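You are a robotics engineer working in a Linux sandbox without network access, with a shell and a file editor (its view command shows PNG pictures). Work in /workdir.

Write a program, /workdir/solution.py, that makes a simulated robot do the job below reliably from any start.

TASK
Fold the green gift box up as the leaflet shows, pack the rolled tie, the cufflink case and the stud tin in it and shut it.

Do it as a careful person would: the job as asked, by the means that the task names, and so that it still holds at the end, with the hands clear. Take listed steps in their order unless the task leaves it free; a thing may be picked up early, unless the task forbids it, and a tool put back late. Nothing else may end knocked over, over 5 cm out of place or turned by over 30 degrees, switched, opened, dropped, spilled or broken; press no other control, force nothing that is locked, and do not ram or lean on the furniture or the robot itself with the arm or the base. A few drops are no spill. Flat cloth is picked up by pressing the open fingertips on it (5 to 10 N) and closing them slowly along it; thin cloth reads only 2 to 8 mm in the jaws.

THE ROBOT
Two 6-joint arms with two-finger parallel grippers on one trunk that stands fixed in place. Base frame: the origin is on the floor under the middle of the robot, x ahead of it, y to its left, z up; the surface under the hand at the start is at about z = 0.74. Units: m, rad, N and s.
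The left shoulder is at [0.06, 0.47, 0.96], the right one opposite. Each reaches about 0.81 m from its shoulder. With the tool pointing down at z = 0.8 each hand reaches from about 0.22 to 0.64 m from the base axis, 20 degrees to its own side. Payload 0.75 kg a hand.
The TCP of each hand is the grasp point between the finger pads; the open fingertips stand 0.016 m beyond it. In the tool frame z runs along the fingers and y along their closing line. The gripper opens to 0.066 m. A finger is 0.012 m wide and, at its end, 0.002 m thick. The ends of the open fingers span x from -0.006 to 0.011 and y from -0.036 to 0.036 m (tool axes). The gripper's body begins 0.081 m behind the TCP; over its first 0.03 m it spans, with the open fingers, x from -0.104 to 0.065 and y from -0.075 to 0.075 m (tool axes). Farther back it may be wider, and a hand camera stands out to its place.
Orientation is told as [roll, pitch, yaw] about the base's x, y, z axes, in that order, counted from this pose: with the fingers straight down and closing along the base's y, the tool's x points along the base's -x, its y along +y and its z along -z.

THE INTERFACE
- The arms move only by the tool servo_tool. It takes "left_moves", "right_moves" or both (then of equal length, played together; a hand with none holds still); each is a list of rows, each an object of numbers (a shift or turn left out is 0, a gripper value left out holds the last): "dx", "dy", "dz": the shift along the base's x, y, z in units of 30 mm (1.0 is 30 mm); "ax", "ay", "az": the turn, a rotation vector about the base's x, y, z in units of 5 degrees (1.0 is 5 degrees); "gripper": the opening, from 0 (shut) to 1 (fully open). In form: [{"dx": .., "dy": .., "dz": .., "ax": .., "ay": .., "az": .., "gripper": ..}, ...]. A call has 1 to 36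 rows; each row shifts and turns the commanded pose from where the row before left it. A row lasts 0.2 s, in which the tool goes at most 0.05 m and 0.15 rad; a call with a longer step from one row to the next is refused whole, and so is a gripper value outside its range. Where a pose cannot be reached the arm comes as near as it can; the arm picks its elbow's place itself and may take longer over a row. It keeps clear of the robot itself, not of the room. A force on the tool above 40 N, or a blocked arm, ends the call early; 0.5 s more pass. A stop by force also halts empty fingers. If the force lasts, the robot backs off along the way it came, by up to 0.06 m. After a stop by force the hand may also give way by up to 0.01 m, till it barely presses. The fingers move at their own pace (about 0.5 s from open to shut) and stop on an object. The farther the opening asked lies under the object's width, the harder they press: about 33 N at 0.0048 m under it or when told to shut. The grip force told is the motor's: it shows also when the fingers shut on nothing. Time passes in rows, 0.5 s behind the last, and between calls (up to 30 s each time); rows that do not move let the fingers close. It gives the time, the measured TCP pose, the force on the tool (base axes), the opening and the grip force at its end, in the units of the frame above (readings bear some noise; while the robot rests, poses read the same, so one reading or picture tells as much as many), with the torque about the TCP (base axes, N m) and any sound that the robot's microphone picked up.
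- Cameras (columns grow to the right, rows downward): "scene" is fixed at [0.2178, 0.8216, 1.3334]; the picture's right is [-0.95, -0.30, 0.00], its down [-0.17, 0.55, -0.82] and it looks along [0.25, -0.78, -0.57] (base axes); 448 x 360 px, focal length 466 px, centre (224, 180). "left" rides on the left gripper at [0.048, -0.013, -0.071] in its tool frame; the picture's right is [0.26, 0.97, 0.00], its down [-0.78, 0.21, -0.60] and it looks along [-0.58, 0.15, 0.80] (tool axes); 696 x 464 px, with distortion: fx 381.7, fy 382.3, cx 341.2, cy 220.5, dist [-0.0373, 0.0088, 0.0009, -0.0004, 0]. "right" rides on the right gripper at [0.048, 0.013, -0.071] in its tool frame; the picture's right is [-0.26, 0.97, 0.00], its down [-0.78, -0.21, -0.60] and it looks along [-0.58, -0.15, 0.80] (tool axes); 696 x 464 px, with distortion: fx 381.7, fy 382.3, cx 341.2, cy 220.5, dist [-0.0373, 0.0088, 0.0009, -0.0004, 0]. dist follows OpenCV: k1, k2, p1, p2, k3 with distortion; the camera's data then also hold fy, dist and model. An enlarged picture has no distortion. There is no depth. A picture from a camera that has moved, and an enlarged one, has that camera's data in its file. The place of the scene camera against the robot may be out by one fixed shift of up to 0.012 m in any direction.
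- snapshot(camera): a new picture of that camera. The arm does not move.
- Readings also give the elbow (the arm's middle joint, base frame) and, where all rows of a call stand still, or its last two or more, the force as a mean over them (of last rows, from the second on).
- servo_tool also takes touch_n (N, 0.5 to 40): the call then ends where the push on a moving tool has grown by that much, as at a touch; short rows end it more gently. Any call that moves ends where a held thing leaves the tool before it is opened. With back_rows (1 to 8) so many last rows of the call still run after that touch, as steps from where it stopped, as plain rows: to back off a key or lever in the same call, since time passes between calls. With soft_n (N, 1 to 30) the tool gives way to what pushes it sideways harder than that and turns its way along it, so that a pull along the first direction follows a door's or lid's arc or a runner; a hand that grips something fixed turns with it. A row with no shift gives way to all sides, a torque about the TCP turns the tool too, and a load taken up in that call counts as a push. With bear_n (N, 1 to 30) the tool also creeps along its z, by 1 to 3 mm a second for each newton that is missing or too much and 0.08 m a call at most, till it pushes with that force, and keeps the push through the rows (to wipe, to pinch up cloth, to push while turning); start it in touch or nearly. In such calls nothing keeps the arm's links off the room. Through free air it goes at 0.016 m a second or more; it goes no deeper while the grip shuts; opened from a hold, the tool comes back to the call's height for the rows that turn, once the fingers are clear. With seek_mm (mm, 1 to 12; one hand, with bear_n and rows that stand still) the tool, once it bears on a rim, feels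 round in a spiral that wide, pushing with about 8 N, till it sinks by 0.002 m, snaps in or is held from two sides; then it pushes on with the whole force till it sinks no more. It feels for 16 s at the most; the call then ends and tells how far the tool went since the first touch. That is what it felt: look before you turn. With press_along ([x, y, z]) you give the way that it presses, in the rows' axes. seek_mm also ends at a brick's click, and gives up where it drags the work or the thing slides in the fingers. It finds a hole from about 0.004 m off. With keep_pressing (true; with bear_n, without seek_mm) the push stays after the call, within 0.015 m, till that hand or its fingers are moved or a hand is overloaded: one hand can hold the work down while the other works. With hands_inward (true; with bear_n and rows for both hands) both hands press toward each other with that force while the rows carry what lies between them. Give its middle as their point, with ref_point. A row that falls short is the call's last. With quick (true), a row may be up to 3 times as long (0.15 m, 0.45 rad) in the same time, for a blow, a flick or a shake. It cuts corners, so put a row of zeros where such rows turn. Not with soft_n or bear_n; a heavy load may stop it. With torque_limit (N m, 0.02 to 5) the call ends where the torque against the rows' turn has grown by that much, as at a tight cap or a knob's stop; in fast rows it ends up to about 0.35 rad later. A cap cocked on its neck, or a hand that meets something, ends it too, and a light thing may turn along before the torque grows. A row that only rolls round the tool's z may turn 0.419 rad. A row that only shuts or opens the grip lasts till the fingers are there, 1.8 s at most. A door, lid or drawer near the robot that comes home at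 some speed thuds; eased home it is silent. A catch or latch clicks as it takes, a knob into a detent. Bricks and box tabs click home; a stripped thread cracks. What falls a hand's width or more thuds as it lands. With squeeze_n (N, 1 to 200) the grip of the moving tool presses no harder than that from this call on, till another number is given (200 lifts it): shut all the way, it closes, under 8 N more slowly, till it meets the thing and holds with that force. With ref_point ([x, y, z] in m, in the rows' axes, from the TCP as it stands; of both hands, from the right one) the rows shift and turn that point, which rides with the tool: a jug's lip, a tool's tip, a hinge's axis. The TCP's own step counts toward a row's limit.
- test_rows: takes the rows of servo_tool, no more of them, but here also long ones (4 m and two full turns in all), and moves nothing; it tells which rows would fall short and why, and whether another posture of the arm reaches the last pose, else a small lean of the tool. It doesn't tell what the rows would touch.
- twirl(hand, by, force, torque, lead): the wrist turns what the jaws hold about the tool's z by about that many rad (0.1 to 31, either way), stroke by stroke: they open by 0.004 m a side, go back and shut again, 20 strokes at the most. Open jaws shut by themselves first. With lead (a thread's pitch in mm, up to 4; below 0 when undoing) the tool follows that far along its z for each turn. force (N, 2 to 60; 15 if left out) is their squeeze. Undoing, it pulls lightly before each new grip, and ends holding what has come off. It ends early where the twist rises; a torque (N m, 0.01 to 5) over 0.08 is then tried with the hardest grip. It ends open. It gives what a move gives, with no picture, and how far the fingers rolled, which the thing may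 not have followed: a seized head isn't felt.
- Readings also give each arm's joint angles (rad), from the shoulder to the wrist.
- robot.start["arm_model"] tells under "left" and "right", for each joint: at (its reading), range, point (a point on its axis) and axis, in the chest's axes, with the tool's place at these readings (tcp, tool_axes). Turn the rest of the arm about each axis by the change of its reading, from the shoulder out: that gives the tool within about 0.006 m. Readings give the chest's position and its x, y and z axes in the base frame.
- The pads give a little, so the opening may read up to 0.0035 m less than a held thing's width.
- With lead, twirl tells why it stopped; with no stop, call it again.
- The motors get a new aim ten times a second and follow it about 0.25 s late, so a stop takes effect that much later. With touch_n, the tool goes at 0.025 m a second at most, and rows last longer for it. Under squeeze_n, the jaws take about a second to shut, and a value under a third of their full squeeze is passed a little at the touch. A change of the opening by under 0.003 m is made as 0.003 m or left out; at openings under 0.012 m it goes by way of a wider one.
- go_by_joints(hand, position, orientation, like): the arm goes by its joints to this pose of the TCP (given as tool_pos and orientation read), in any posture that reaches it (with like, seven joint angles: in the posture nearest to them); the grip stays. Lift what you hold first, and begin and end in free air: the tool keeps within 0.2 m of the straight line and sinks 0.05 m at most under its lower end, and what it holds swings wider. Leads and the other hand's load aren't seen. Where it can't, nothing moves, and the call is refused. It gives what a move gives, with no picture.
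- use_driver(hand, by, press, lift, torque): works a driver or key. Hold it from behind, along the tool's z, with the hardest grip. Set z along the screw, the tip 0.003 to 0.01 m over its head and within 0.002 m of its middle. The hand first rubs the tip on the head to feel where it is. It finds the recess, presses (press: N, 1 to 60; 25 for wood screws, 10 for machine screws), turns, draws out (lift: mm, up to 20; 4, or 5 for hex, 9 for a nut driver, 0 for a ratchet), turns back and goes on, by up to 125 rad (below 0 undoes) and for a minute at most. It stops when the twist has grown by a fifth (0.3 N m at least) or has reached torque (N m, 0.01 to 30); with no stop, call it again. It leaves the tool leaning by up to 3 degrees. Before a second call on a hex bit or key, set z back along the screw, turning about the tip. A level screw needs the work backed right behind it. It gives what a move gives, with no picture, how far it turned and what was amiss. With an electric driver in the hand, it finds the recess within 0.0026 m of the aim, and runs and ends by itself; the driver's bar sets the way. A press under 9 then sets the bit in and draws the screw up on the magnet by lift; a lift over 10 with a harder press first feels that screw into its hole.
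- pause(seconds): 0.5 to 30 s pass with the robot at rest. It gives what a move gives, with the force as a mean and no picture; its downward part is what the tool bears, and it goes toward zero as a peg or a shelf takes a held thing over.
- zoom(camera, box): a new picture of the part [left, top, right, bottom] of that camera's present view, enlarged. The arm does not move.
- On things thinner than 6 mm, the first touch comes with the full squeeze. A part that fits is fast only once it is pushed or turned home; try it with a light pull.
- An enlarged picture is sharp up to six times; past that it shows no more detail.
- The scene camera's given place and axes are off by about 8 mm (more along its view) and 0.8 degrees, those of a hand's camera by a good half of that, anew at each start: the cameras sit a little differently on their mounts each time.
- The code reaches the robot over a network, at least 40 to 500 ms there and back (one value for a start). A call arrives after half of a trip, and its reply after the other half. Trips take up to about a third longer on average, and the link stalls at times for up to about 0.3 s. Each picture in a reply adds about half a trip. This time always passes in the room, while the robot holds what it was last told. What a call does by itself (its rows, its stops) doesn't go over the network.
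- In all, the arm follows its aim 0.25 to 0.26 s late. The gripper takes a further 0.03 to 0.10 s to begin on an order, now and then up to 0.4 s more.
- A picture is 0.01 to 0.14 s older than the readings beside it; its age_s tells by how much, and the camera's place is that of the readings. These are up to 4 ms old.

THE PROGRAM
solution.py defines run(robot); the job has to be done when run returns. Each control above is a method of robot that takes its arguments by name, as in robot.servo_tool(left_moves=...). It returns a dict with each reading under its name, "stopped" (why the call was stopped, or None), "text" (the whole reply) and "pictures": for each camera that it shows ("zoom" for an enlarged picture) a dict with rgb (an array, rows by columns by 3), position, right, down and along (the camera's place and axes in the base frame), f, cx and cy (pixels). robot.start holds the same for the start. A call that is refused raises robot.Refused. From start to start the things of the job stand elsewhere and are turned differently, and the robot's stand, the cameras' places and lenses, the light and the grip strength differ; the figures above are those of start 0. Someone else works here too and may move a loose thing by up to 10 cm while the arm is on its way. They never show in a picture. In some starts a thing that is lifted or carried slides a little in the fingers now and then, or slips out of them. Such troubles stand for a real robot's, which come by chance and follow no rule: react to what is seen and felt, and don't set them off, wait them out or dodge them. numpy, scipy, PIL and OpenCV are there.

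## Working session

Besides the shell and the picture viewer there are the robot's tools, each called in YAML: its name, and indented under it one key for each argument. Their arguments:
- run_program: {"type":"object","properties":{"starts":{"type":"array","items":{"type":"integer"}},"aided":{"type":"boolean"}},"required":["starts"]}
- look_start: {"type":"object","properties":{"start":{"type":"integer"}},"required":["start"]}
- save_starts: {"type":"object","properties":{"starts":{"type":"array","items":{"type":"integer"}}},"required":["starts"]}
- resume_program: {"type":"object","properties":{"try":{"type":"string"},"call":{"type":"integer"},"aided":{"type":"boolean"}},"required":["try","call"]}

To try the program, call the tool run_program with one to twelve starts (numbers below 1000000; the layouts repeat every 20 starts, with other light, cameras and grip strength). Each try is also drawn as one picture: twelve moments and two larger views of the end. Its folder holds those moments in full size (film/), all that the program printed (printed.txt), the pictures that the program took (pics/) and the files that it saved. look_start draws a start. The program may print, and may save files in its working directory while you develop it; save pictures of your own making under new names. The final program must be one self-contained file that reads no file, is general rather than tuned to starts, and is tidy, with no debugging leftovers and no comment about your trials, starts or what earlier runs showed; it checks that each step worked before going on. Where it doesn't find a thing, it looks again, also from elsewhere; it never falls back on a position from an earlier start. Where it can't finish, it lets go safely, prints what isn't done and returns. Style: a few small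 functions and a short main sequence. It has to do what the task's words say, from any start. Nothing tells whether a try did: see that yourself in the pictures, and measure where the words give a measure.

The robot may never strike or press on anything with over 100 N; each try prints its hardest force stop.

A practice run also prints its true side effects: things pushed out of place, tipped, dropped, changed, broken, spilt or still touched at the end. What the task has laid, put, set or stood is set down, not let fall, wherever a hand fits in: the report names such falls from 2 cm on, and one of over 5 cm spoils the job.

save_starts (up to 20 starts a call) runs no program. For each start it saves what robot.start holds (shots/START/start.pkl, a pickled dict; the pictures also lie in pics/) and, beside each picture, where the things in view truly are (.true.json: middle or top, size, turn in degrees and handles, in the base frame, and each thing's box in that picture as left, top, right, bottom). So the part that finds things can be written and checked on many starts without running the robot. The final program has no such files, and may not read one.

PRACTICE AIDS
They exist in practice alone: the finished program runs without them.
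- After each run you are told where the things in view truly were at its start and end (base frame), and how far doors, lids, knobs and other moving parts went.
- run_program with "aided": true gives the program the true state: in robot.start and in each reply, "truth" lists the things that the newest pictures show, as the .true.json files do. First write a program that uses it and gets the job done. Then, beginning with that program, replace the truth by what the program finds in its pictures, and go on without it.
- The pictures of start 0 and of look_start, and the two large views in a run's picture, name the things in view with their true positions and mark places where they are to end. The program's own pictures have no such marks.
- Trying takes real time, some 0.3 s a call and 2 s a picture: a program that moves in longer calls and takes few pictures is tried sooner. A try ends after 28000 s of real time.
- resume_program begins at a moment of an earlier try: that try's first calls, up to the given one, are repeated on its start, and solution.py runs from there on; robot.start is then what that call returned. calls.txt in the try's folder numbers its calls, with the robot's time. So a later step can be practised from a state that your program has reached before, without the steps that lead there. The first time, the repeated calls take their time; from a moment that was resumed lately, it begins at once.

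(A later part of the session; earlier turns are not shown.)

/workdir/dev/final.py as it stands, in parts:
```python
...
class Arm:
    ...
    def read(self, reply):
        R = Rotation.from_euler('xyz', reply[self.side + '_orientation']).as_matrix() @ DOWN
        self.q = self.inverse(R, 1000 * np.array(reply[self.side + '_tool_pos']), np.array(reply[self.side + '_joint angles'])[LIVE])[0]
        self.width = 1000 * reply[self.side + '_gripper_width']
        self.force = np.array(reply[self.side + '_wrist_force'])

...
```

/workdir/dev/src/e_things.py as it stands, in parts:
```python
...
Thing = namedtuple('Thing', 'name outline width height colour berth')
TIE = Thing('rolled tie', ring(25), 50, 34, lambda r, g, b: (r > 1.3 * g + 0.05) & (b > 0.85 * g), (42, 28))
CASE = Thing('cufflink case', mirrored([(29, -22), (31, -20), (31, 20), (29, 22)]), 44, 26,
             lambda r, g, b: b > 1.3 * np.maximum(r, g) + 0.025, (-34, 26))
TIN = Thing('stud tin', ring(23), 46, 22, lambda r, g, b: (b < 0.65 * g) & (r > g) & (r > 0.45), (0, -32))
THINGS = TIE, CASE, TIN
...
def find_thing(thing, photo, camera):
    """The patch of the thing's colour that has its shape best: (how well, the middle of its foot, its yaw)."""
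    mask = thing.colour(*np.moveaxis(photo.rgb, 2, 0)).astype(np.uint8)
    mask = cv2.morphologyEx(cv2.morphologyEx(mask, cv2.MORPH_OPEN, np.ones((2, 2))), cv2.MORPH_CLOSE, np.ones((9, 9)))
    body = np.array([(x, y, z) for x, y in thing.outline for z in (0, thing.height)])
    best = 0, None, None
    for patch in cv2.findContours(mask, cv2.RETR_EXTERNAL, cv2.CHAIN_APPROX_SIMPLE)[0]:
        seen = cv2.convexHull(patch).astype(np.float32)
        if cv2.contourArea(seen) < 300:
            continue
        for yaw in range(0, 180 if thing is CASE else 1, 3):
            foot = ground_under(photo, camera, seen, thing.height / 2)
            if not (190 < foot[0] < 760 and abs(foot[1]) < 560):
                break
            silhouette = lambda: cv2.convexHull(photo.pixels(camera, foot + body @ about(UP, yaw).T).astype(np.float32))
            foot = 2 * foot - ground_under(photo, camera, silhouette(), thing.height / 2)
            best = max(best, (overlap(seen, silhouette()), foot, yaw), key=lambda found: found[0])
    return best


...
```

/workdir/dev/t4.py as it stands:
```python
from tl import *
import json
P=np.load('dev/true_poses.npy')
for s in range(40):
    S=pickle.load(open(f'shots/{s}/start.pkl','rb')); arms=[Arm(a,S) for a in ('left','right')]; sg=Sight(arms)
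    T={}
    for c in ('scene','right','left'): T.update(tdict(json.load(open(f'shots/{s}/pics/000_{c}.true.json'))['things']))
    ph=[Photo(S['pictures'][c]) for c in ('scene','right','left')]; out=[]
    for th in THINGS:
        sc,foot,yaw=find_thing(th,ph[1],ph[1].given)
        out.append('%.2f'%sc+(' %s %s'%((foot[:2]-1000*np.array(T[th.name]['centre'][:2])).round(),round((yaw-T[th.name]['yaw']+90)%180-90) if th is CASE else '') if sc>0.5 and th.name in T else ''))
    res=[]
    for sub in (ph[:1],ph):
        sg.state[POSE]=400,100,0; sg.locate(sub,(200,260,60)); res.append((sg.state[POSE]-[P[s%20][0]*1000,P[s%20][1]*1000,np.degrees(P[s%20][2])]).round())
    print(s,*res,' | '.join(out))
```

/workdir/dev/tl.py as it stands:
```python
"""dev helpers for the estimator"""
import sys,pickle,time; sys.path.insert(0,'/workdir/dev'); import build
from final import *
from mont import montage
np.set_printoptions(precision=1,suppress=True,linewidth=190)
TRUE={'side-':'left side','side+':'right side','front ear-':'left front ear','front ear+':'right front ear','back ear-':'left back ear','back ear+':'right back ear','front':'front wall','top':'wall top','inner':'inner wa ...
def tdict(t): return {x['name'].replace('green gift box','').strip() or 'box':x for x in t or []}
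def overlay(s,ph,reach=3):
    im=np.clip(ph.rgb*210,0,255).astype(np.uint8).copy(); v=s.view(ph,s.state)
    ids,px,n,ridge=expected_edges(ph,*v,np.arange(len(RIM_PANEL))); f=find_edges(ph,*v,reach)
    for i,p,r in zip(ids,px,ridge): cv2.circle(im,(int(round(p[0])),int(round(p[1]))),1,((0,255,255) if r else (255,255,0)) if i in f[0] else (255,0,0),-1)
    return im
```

View /tmp/a.png

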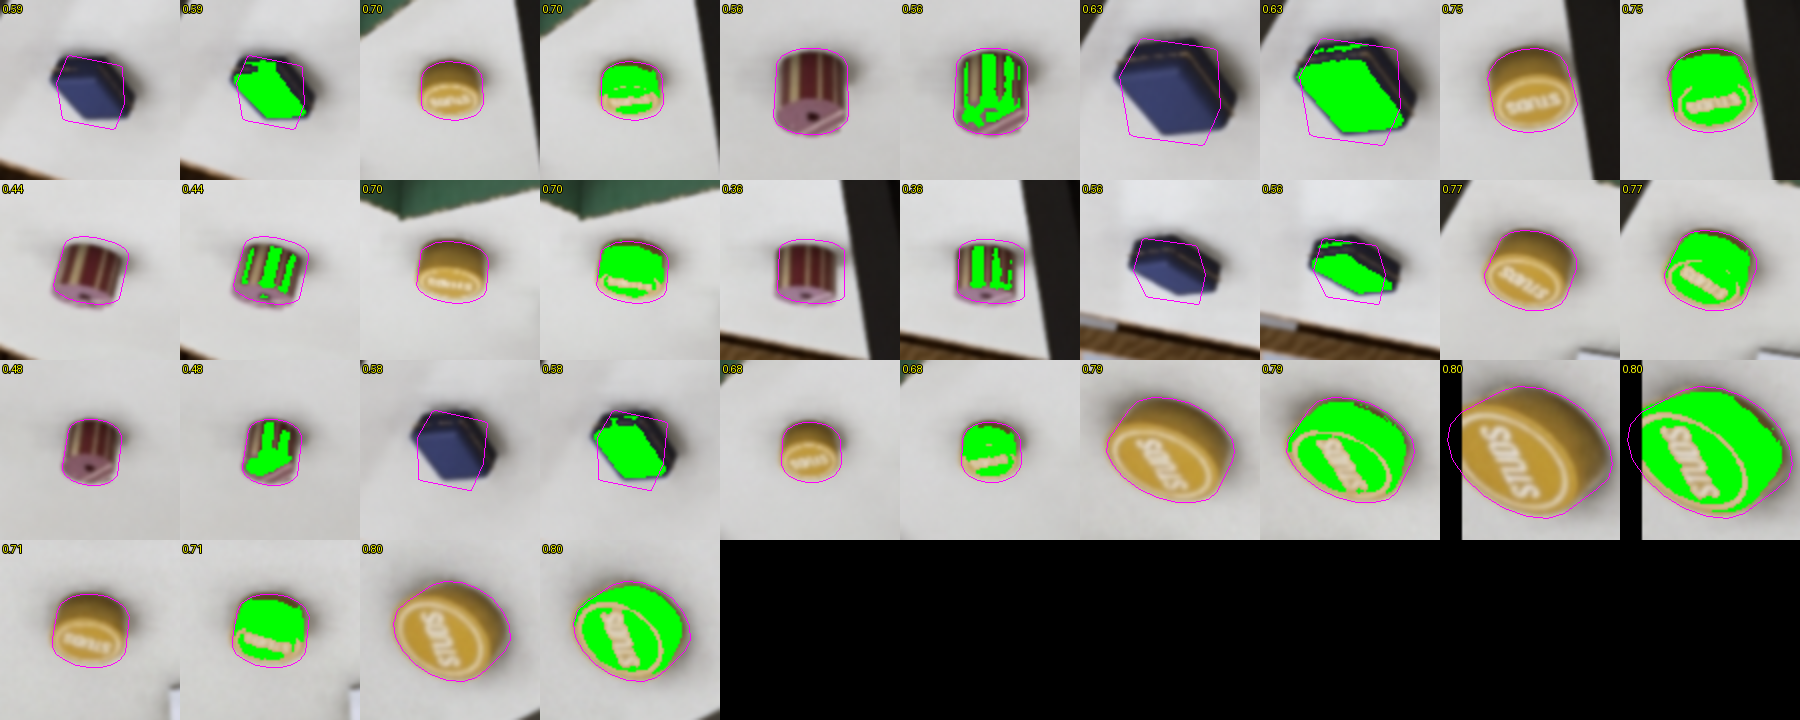

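```bash
cd /workdir; python3 - <<'EOF'
s=open('dev/src/e_things.py').read()
s=s.replace("(r > 1.3 * g + 0.05) & (b > 0.85 * g)","(r > 1.12 * g + 0.04) & (b > 0.85 * g)")
s=s.replace("b > 1.3 * np.maximum(r, g) + 0.025","(b > 1.08 * np.maximum(r, g) + 0.005) & (r < 0.5)")
s=s.replace("(b < 0.65 * g) & (r > g) & (r > 0.45)","(b < 0.78 * g) & (r > g) & (r > 0.3)")
s=s.replace("cv2.MORPH_OPEN, np.ones((2, 2))","cv2.MORPH_OPEN, np.ones((3, 3))")
open('dev/src/e_things.py','w').write(s)
EOF
python3 dev/t5.py; sed -i 's/for sub in (ph\[:1\],ph)/for sub in ()/' dev/t4.py; python3 dev/t4.py | head -20
```

```text
rolled tie 0.68 [ 4.7 -6. ] 0
cufflink case 0.70 [-0.5 -4.8] 114
stud tin 0.88 [ 2. -1.] 0
rolled tie 0.83 [ 1.6 -1.7] 0
cufflink case 0.81 [ 1.  -1.6] 120
stud tin 0.90 [ 1.7 -0.1] 0
rolled tie 0.78 [ 1.5 -0.7] 0
stud tin 0.86 [ 1.3 -0.2] 0
rolled tie 0.64 [ 4.4 -8.2] 0
cufflink case 0.77 [ 0.6 -4. ] 114
stud tin 0.90 [2.1 0.1] 0
rolled tie 0.68 [ 4.4 -6.5] 0
cufflink case 0.71 [ 0.1 -5. ] 114
stud tin 0.87 [ 1.8 -0.8] 0
stud tin 0.91 [2.2 0.2] 0
stud tin 0.88 [1.2 1.1] 0
stud tin 0.88 [2.3 0.2] 0
stud tin 0.92 [2.6 0.2] 0
0 0.87 [-1. -6.]  | 0.85 [  3. -13.] -10 | 0.15
1 0.83 [17.  7.]  | 0.59 [23.  7.] -13 | 0.25
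2 0.86 [ 5. 10.]  | 0.87 [ 3. 10.] -1 | 0.87 [3. 6.] 
3 0.92 [ 3. 19.]  | 0.91 [-5. 19.] 2 | 0.94 [-3. 20.] 
4 0.86 [ 0. -5.]  | 0.83 [-4. -4.] -9 | 0.90 [ 1. -0.] 
5 0.72 [-10.   5.]  | 0.00 | 0.59 [ 128. -593.] 
6 0.84 [ 11. -15.]  | 0.88 [ 20. -24.] -2 | 0.20
7 0.00 | 0.92 [ 4. -4.] 1 | 0.16
8 0.84 [-5. -2.]  | 0.88 [-9.  4.] 2 | 0.63 [ 201. -491.] 
9 0.82 [-5. -6.]  | 0.30 | 0.91 [ -3. -10.] 
10 0.00 | 0.00 | 0.96 [-6. 10.] 
11 0.96 [12. 20.]  | 0.07 | 0.95 [ 4. 13.] 
12 0.90 [  8. -12.]  | 0.39 | 0.91 [  6. -11.] 
13 0.00 | 0.75 [-6. -4.] 11 | 0.91 [-0.  0.] 
14 0.81 [0. 0.]  | 0.89 [-2. -4.] -1 | 0.83 [-10.  -0.] 
15 0.90 [ 26. -22.]  | 0.89 [ 28. -14.] -1 | 0.93 [21. -3.] 
16 0.89 [-13.  19.]  | 0.81 [-16.  12.] 3 | 0.91 [-10.  14.] 
17 0.86 [-22. -15.]  | 0.88 [ -7. -10.] 9 | 0.87 [-11. -21.] 
18 0.89 [-13.   4.]  | 0.52 [-5. 11.] -75 | 0.00
19 0.38 | 0.88 [ 7. 14.] 1 | 0.12
```

View /tmp/a.png

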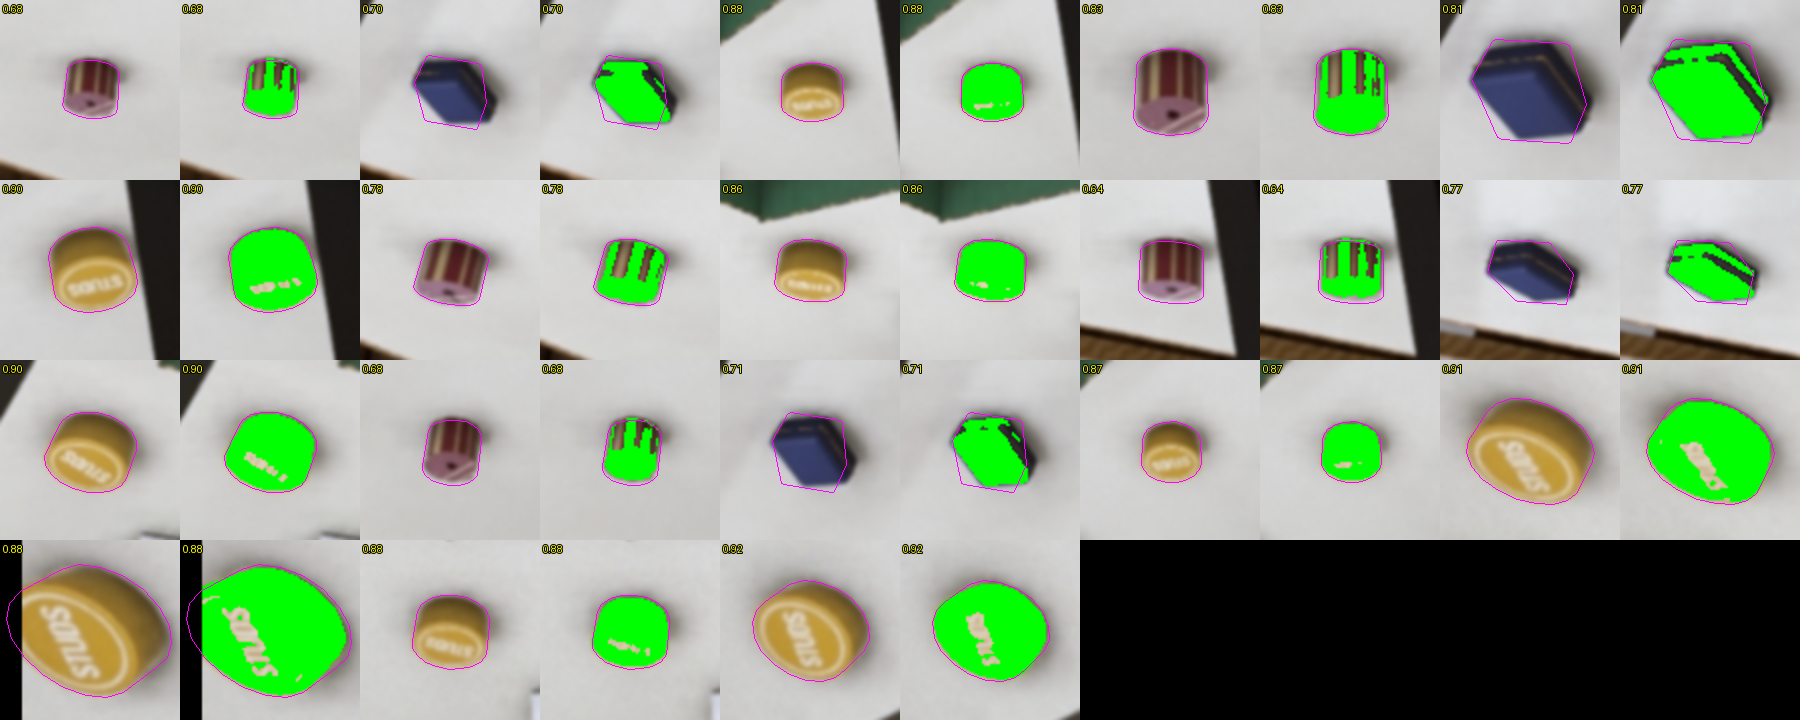

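```bash
cd /workdir; ls; ls dev dev/src; wc -l dev/src/*.py dev/*.py; cat dev/build.py; cat dev/src/a_head.py dev/src/b_arms.py
```

```text
dev
pics
runs
shots
solution.py
start0
dev:
__pycache__
build.py
bundle.py
card.py
clear.py
e1.py
e2.py
e3.py
e4.py
e5.py
e6.py
final.py
fold.py
fold3.py
fold4.py
fold5.py
fold6.py
geo1.py
job.py
kerr.py
kin.py
lay.py
lib0.py
mont.py
motion.py
pnp.py
pnp011.pkl
poses005.pkl
rect.py
rect2.py
show.sh
src
stiff.py
t1.py
t2.py
t3.py
t4.py
t5.py
tl.py
top.py
trail.py
trail2.py
trail3.py
trail4.py
trail5.py
true_poses.npy
xp.py

dev/src:
a_head.py
b_arms.py
c_card.py
d_sight.py
e_things.py
    47 dev/src/a_head.py
   122 dev/src/b_arms.py
    94 dev/src/c_card.py
   179 dev/src/d_sight.py
    44 dev/src/e_things.py
     4 dev/build.py
    34 dev/bundle.py
   159 dev/card.py
    34 dev/clear.py
    18 dev/e1.py
    23 dev/e2.py
    28 dev/e3.py
    18 dev/e4.py
    27 dev/e5.py
    19 dev/e6.py
   494 dev/final.py
   111 dev/fold.py
    71 dev/fold3.py
    40 dev/fold4.py
    44 dev/fold5.py
    84 dev/fold6.py
    26 dev/geo1.py
    58 dev/job.py
    33 dev/kerr.py
    20 dev/kin.py
    28 dev/lay.py
    49 dev/lib0.py
    16 dev/mont.py
   142 dev/motion.py
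    40 dev/pnp.py
    22 dev/rect.py
    43 dev/rect2.py
    16 dev/stiff.py
    16 dev/t1.py
    17 dev/t2.py
    15 dev/t3.py
    15 dev/t4.py
    18 dev/t5.py
    12 dev/tl.py
    22 dev/top.py
    26 dev/trail.py
    20 dev/trail2.py
    22 dev/trail3.py
    22 dev/trail4.py
    14 dev/trail5.py
   114 dev/xp.py
  2520 total
import glob
def build():
    open('/workdir/dev/final.py','w').write('\n\n'.join(open(f).read() for f in sorted(glob.glob('/workdir/dev/src/*.py'))))
build()
"""Folds the gift box as its leaflet shows, packs the three things and shuts the lid.

Lengths are in mm, angles in degrees unless they are joint angles. The box's own frame has its origin under the
middle of the floor panel, u along the front wall and v toward the lid; '+' and '-' name the sides by their u.
"""
from collections import namedtuple

import cv2
import numpy as np
from scipy.spatial.transform import Rotation

X, Y, UP = np.eye(3)
TABLE = 740.0
THICK = 3.0
OPEN = 66.0
TIP = 16.0


class Trouble(Exception):
    pass


def unit(vector):
    return np.asarray(vector, float) / np.linalg.norm(vector)


def turn(vector):
    x, y, z = vector
    angle = (x * x + y * y + z * z) ** 0.5 + 1e-12
    K = np.array([[0, -z, y], [z, 0, -x], [-y, x, 0]]) / angle
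    return np.eye(3) + np.sin(angle) * K + (1 - np.cos(angle)) * K @ K


def turn_of(R):
    return Rotation.from_matrix(R).as_rotvec()


def about(axis, angle):
    return turn(axis * np.radians(angle))


def sin(angle):
    return np.sin(np.radians(angle))


def cos(angle):
    return np.cos(np.radians(angle))
# ---------------------------------------------------------------- the arms

LIVE = [0, 1, 3, 4, 5, 6]
TRAIL = np.radians([0.2, 1.0, 0.5, 0.3, 0.28, 0.28])
STIFFNESS = np.array([158.0, 200.0, 320.0, 63.0, 110.0, 30.0])
DOWN = np.diag([-1.0, 1.0, -1.0])


class Arm:
    def __init__(self, side, start):
        model, chest = start['arm_model'][side], np.array(start['chest position'])
        self.side = side
        self.home, self.range = np.array(model['at'])[LIVE], np.array(model['range'])[LIVE]
        self.points = (np.array(model['point'])[LIVE] + chest) * 1000
        self.axes = np.array(model['axis'])[LIVE] / np.linalg.norm(np.array(model['axis'])[LIVE], axis=1)[:, None]
        self.tool = Rotation.from_matrix(np.array(model['tool_axes']).T).as_matrix(), (np.array(model['tcp']) + chest) * 1000
        self.offset = np.zeros(6)
        self.read(start)
        self.grip = OPEN
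        self.let_be()

    def let_be(self):
        self.goal, self.aim, self.sense, self.load = self.q, self.q, np.zeros(6), np.zeros(6)

    def chain(self, q):
        R, t, points, axes = np.eye(3), np.zeros(3), [], []
        for point, axis, angle in zip(self.points, self.axes, q - self.home):
            points.append(R @ point + t)
            axes.append(R @ axis)
            Q = turn(axis * angle)
            R, t = R @ Q, t + R @ (point - Q @ point)
        return R @ self.tool[0], R @ self.tool[1] + t, np.array(points), np.array(axes)

    def inverse(self, R, p, q):
        for _ in range(40):
            Rq, pq, points, axes = self.chain(q)
            miss = np.r_[(p - pq) / 200, turn_of(R @ Rq.T)]
            if np.abs(miss).max() < 1e-4:
                break
            J = np.c_[np.cross(axes, pq - points) / 200, axes].T
            step = np.linalg.solve(J.T @ J + 1e-4 * np.eye(6), J.T @ miss)
            q = np.clip(q + step / max(1, np.abs(step).max() / 0.4), *self.range.T)
        return q, np.abs(miss).max() < 1e-3

    def read(self, reply):
        R = Rotation.from_euler('xyz', reply[self.side + '_orientation']).as_matrix() @ DOWN
        self.q = self.inverse(R, 1000 * np.array(reply[self.side + '_tool_pos']), np.array(reply[self.side + '_joint angles'])[LIVE])[0]
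        self.width = 1000 * reply[self.side + '_gripper_width']
        self.force = np.array(reply[self.side + '_wrist_force'])

    def pose(self, q=None):
        return self.chain((self.q if q is None else q) + self.offset)[:2]

    def solve(self, R, p, seed=None):
        q, reached = self.inverse(R, p, (self.q if seed is None else seed) + self.offset)
        return q - self.offset if reached else None


class Rig:
    def __init__(self, robot):
        self.robot = robot
        self.left, self.right = self.arms = [Arm(side, robot.start) for side in ('left', 'right')]
        self.reply = robot.start

    def play(self, arm, joints, grips, loads=None, **options):
        """Runs through joint waypoints, leading each joint by what its load and its friction take."""
        rows, before, last = [], arm.q, arm.chain(arm.aim)[:2]
        turned = arm.goal + arm.load
        for arm.goal, arm.grip, arm.load in zip(joints, grips, np.zeros_like(joints) if loads is None else loads):
            q = arm.goal + arm.load
            moved = np.abs(q - turned) > 0.002
            arm.sense, turned = np.where(moved, np.sign(q - turned), arm.sense), np.where(moved, q, turned)
            arm.aim = q + TRAIL * arm.sense
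            R, p = arm.chain(arm.aim)[:2]
            step = np.r_[(p - last[1]) / 30, np.degrees(turn_of(R @ last[0].T)) / 5]
            parts = int(max(np.linalg.norm(step[:3]) / 1.6, np.linalg.norm(step[3:]) / 1.65)) + 1
            rows += [dict(zip(('dx', 'dy', 'dz', 'ax', 'ay', 'az', 'gripper'), map(float, (*step / parts, np.clip(arm.grip / OPEN, 0, 1)))))] * parts
            last = R, p
        for i in range(0, len(rows), 36):
            self.reply = self.robot.servo_tool(**{arm.side + '_moves': rows[i:i + 36]}, **options)
            for each in self.arms:
                each.read(self.reply)
            if self.reply['stopped']:
                for each in self.arms:
                    each.let_be()
                return False
        if not arm.load.any():
            arm.aim = np.where((arm.q - before) * arm.sense > 0.006, arm.q + TRAIL * arm.sense, arm.aim)
            arm.goal = arm.aim - TRAIL * arm.sense
        return True

    def follow(self, arm, path, pace=8.0, push=None, at=(0, 0, TIP), **options):
        """Moves the tool along straight lines through (R, p, opening) waypoints, pace mm a row,
        bearing with the force push (N) on the point at of the tool."""
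        joints, grips, loads = [arm.goal], [arm.grip], [arm.load]
        for R, p, grip in path:
            (R0, p0), grip0, load0 = arm.pose(joints[-1]), grips[-1], loads[-1]
            end = arm.solve(R, p, joints[-1])
            if end is None:
                raise Trouble('a pose is out of reach')
            _, _, points, axes = arm.chain(end + arm.offset)
            load = np.zeros(6) if push is None else np.cross(axes, p + R @ at - points) @ push / 1000 / STIFFNESS
            spin = turn_of(R @ R0.T)
            n = int(max(max(np.linalg.norm(p - p0), 100 * np.linalg.norm(spin), abs(grip - grip0) / 2) / pace, np.abs(load - load0).max() / 0.01)) + 1
            for k in np.arange(1, n + 1) / n:
                joints.append(arm.inverse(turn(spin * k) @ R0, p0 + (p - p0) * k, joints[-1] + arm.offset)[0] - arm.offset)
                grips.append(grip0 + (grip - grip0) * k)
                loads.append(load0 + (load - load0) * k)
        return self.play(arm, joints[1:], grips[1:], loads[1:], **options)

    def clasp(self, arm, grip, rows=4, **options):
        return self.play(arm, [arm.goal] * rows, [grip] * rows, [arm.load] * rows, **options)

    def ease(self, arm):
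        """Leaves a push to the joints' friction, so that the motors bear only the push itself."""
        arm.sense = np.zeros(6)
        return self.clasp(arm, arm.grip, rows=1)

    def swing(self, arm, q, grip=None):
        """Moves by the joints through free air."""
        n = int(np.abs(q - arm.goal).max() / 0.07) + 1
        return self.play(arm, np.linspace(arm.goal, q, n + 1)[1:], [arm.grip if grip is None else grip] * n)
```

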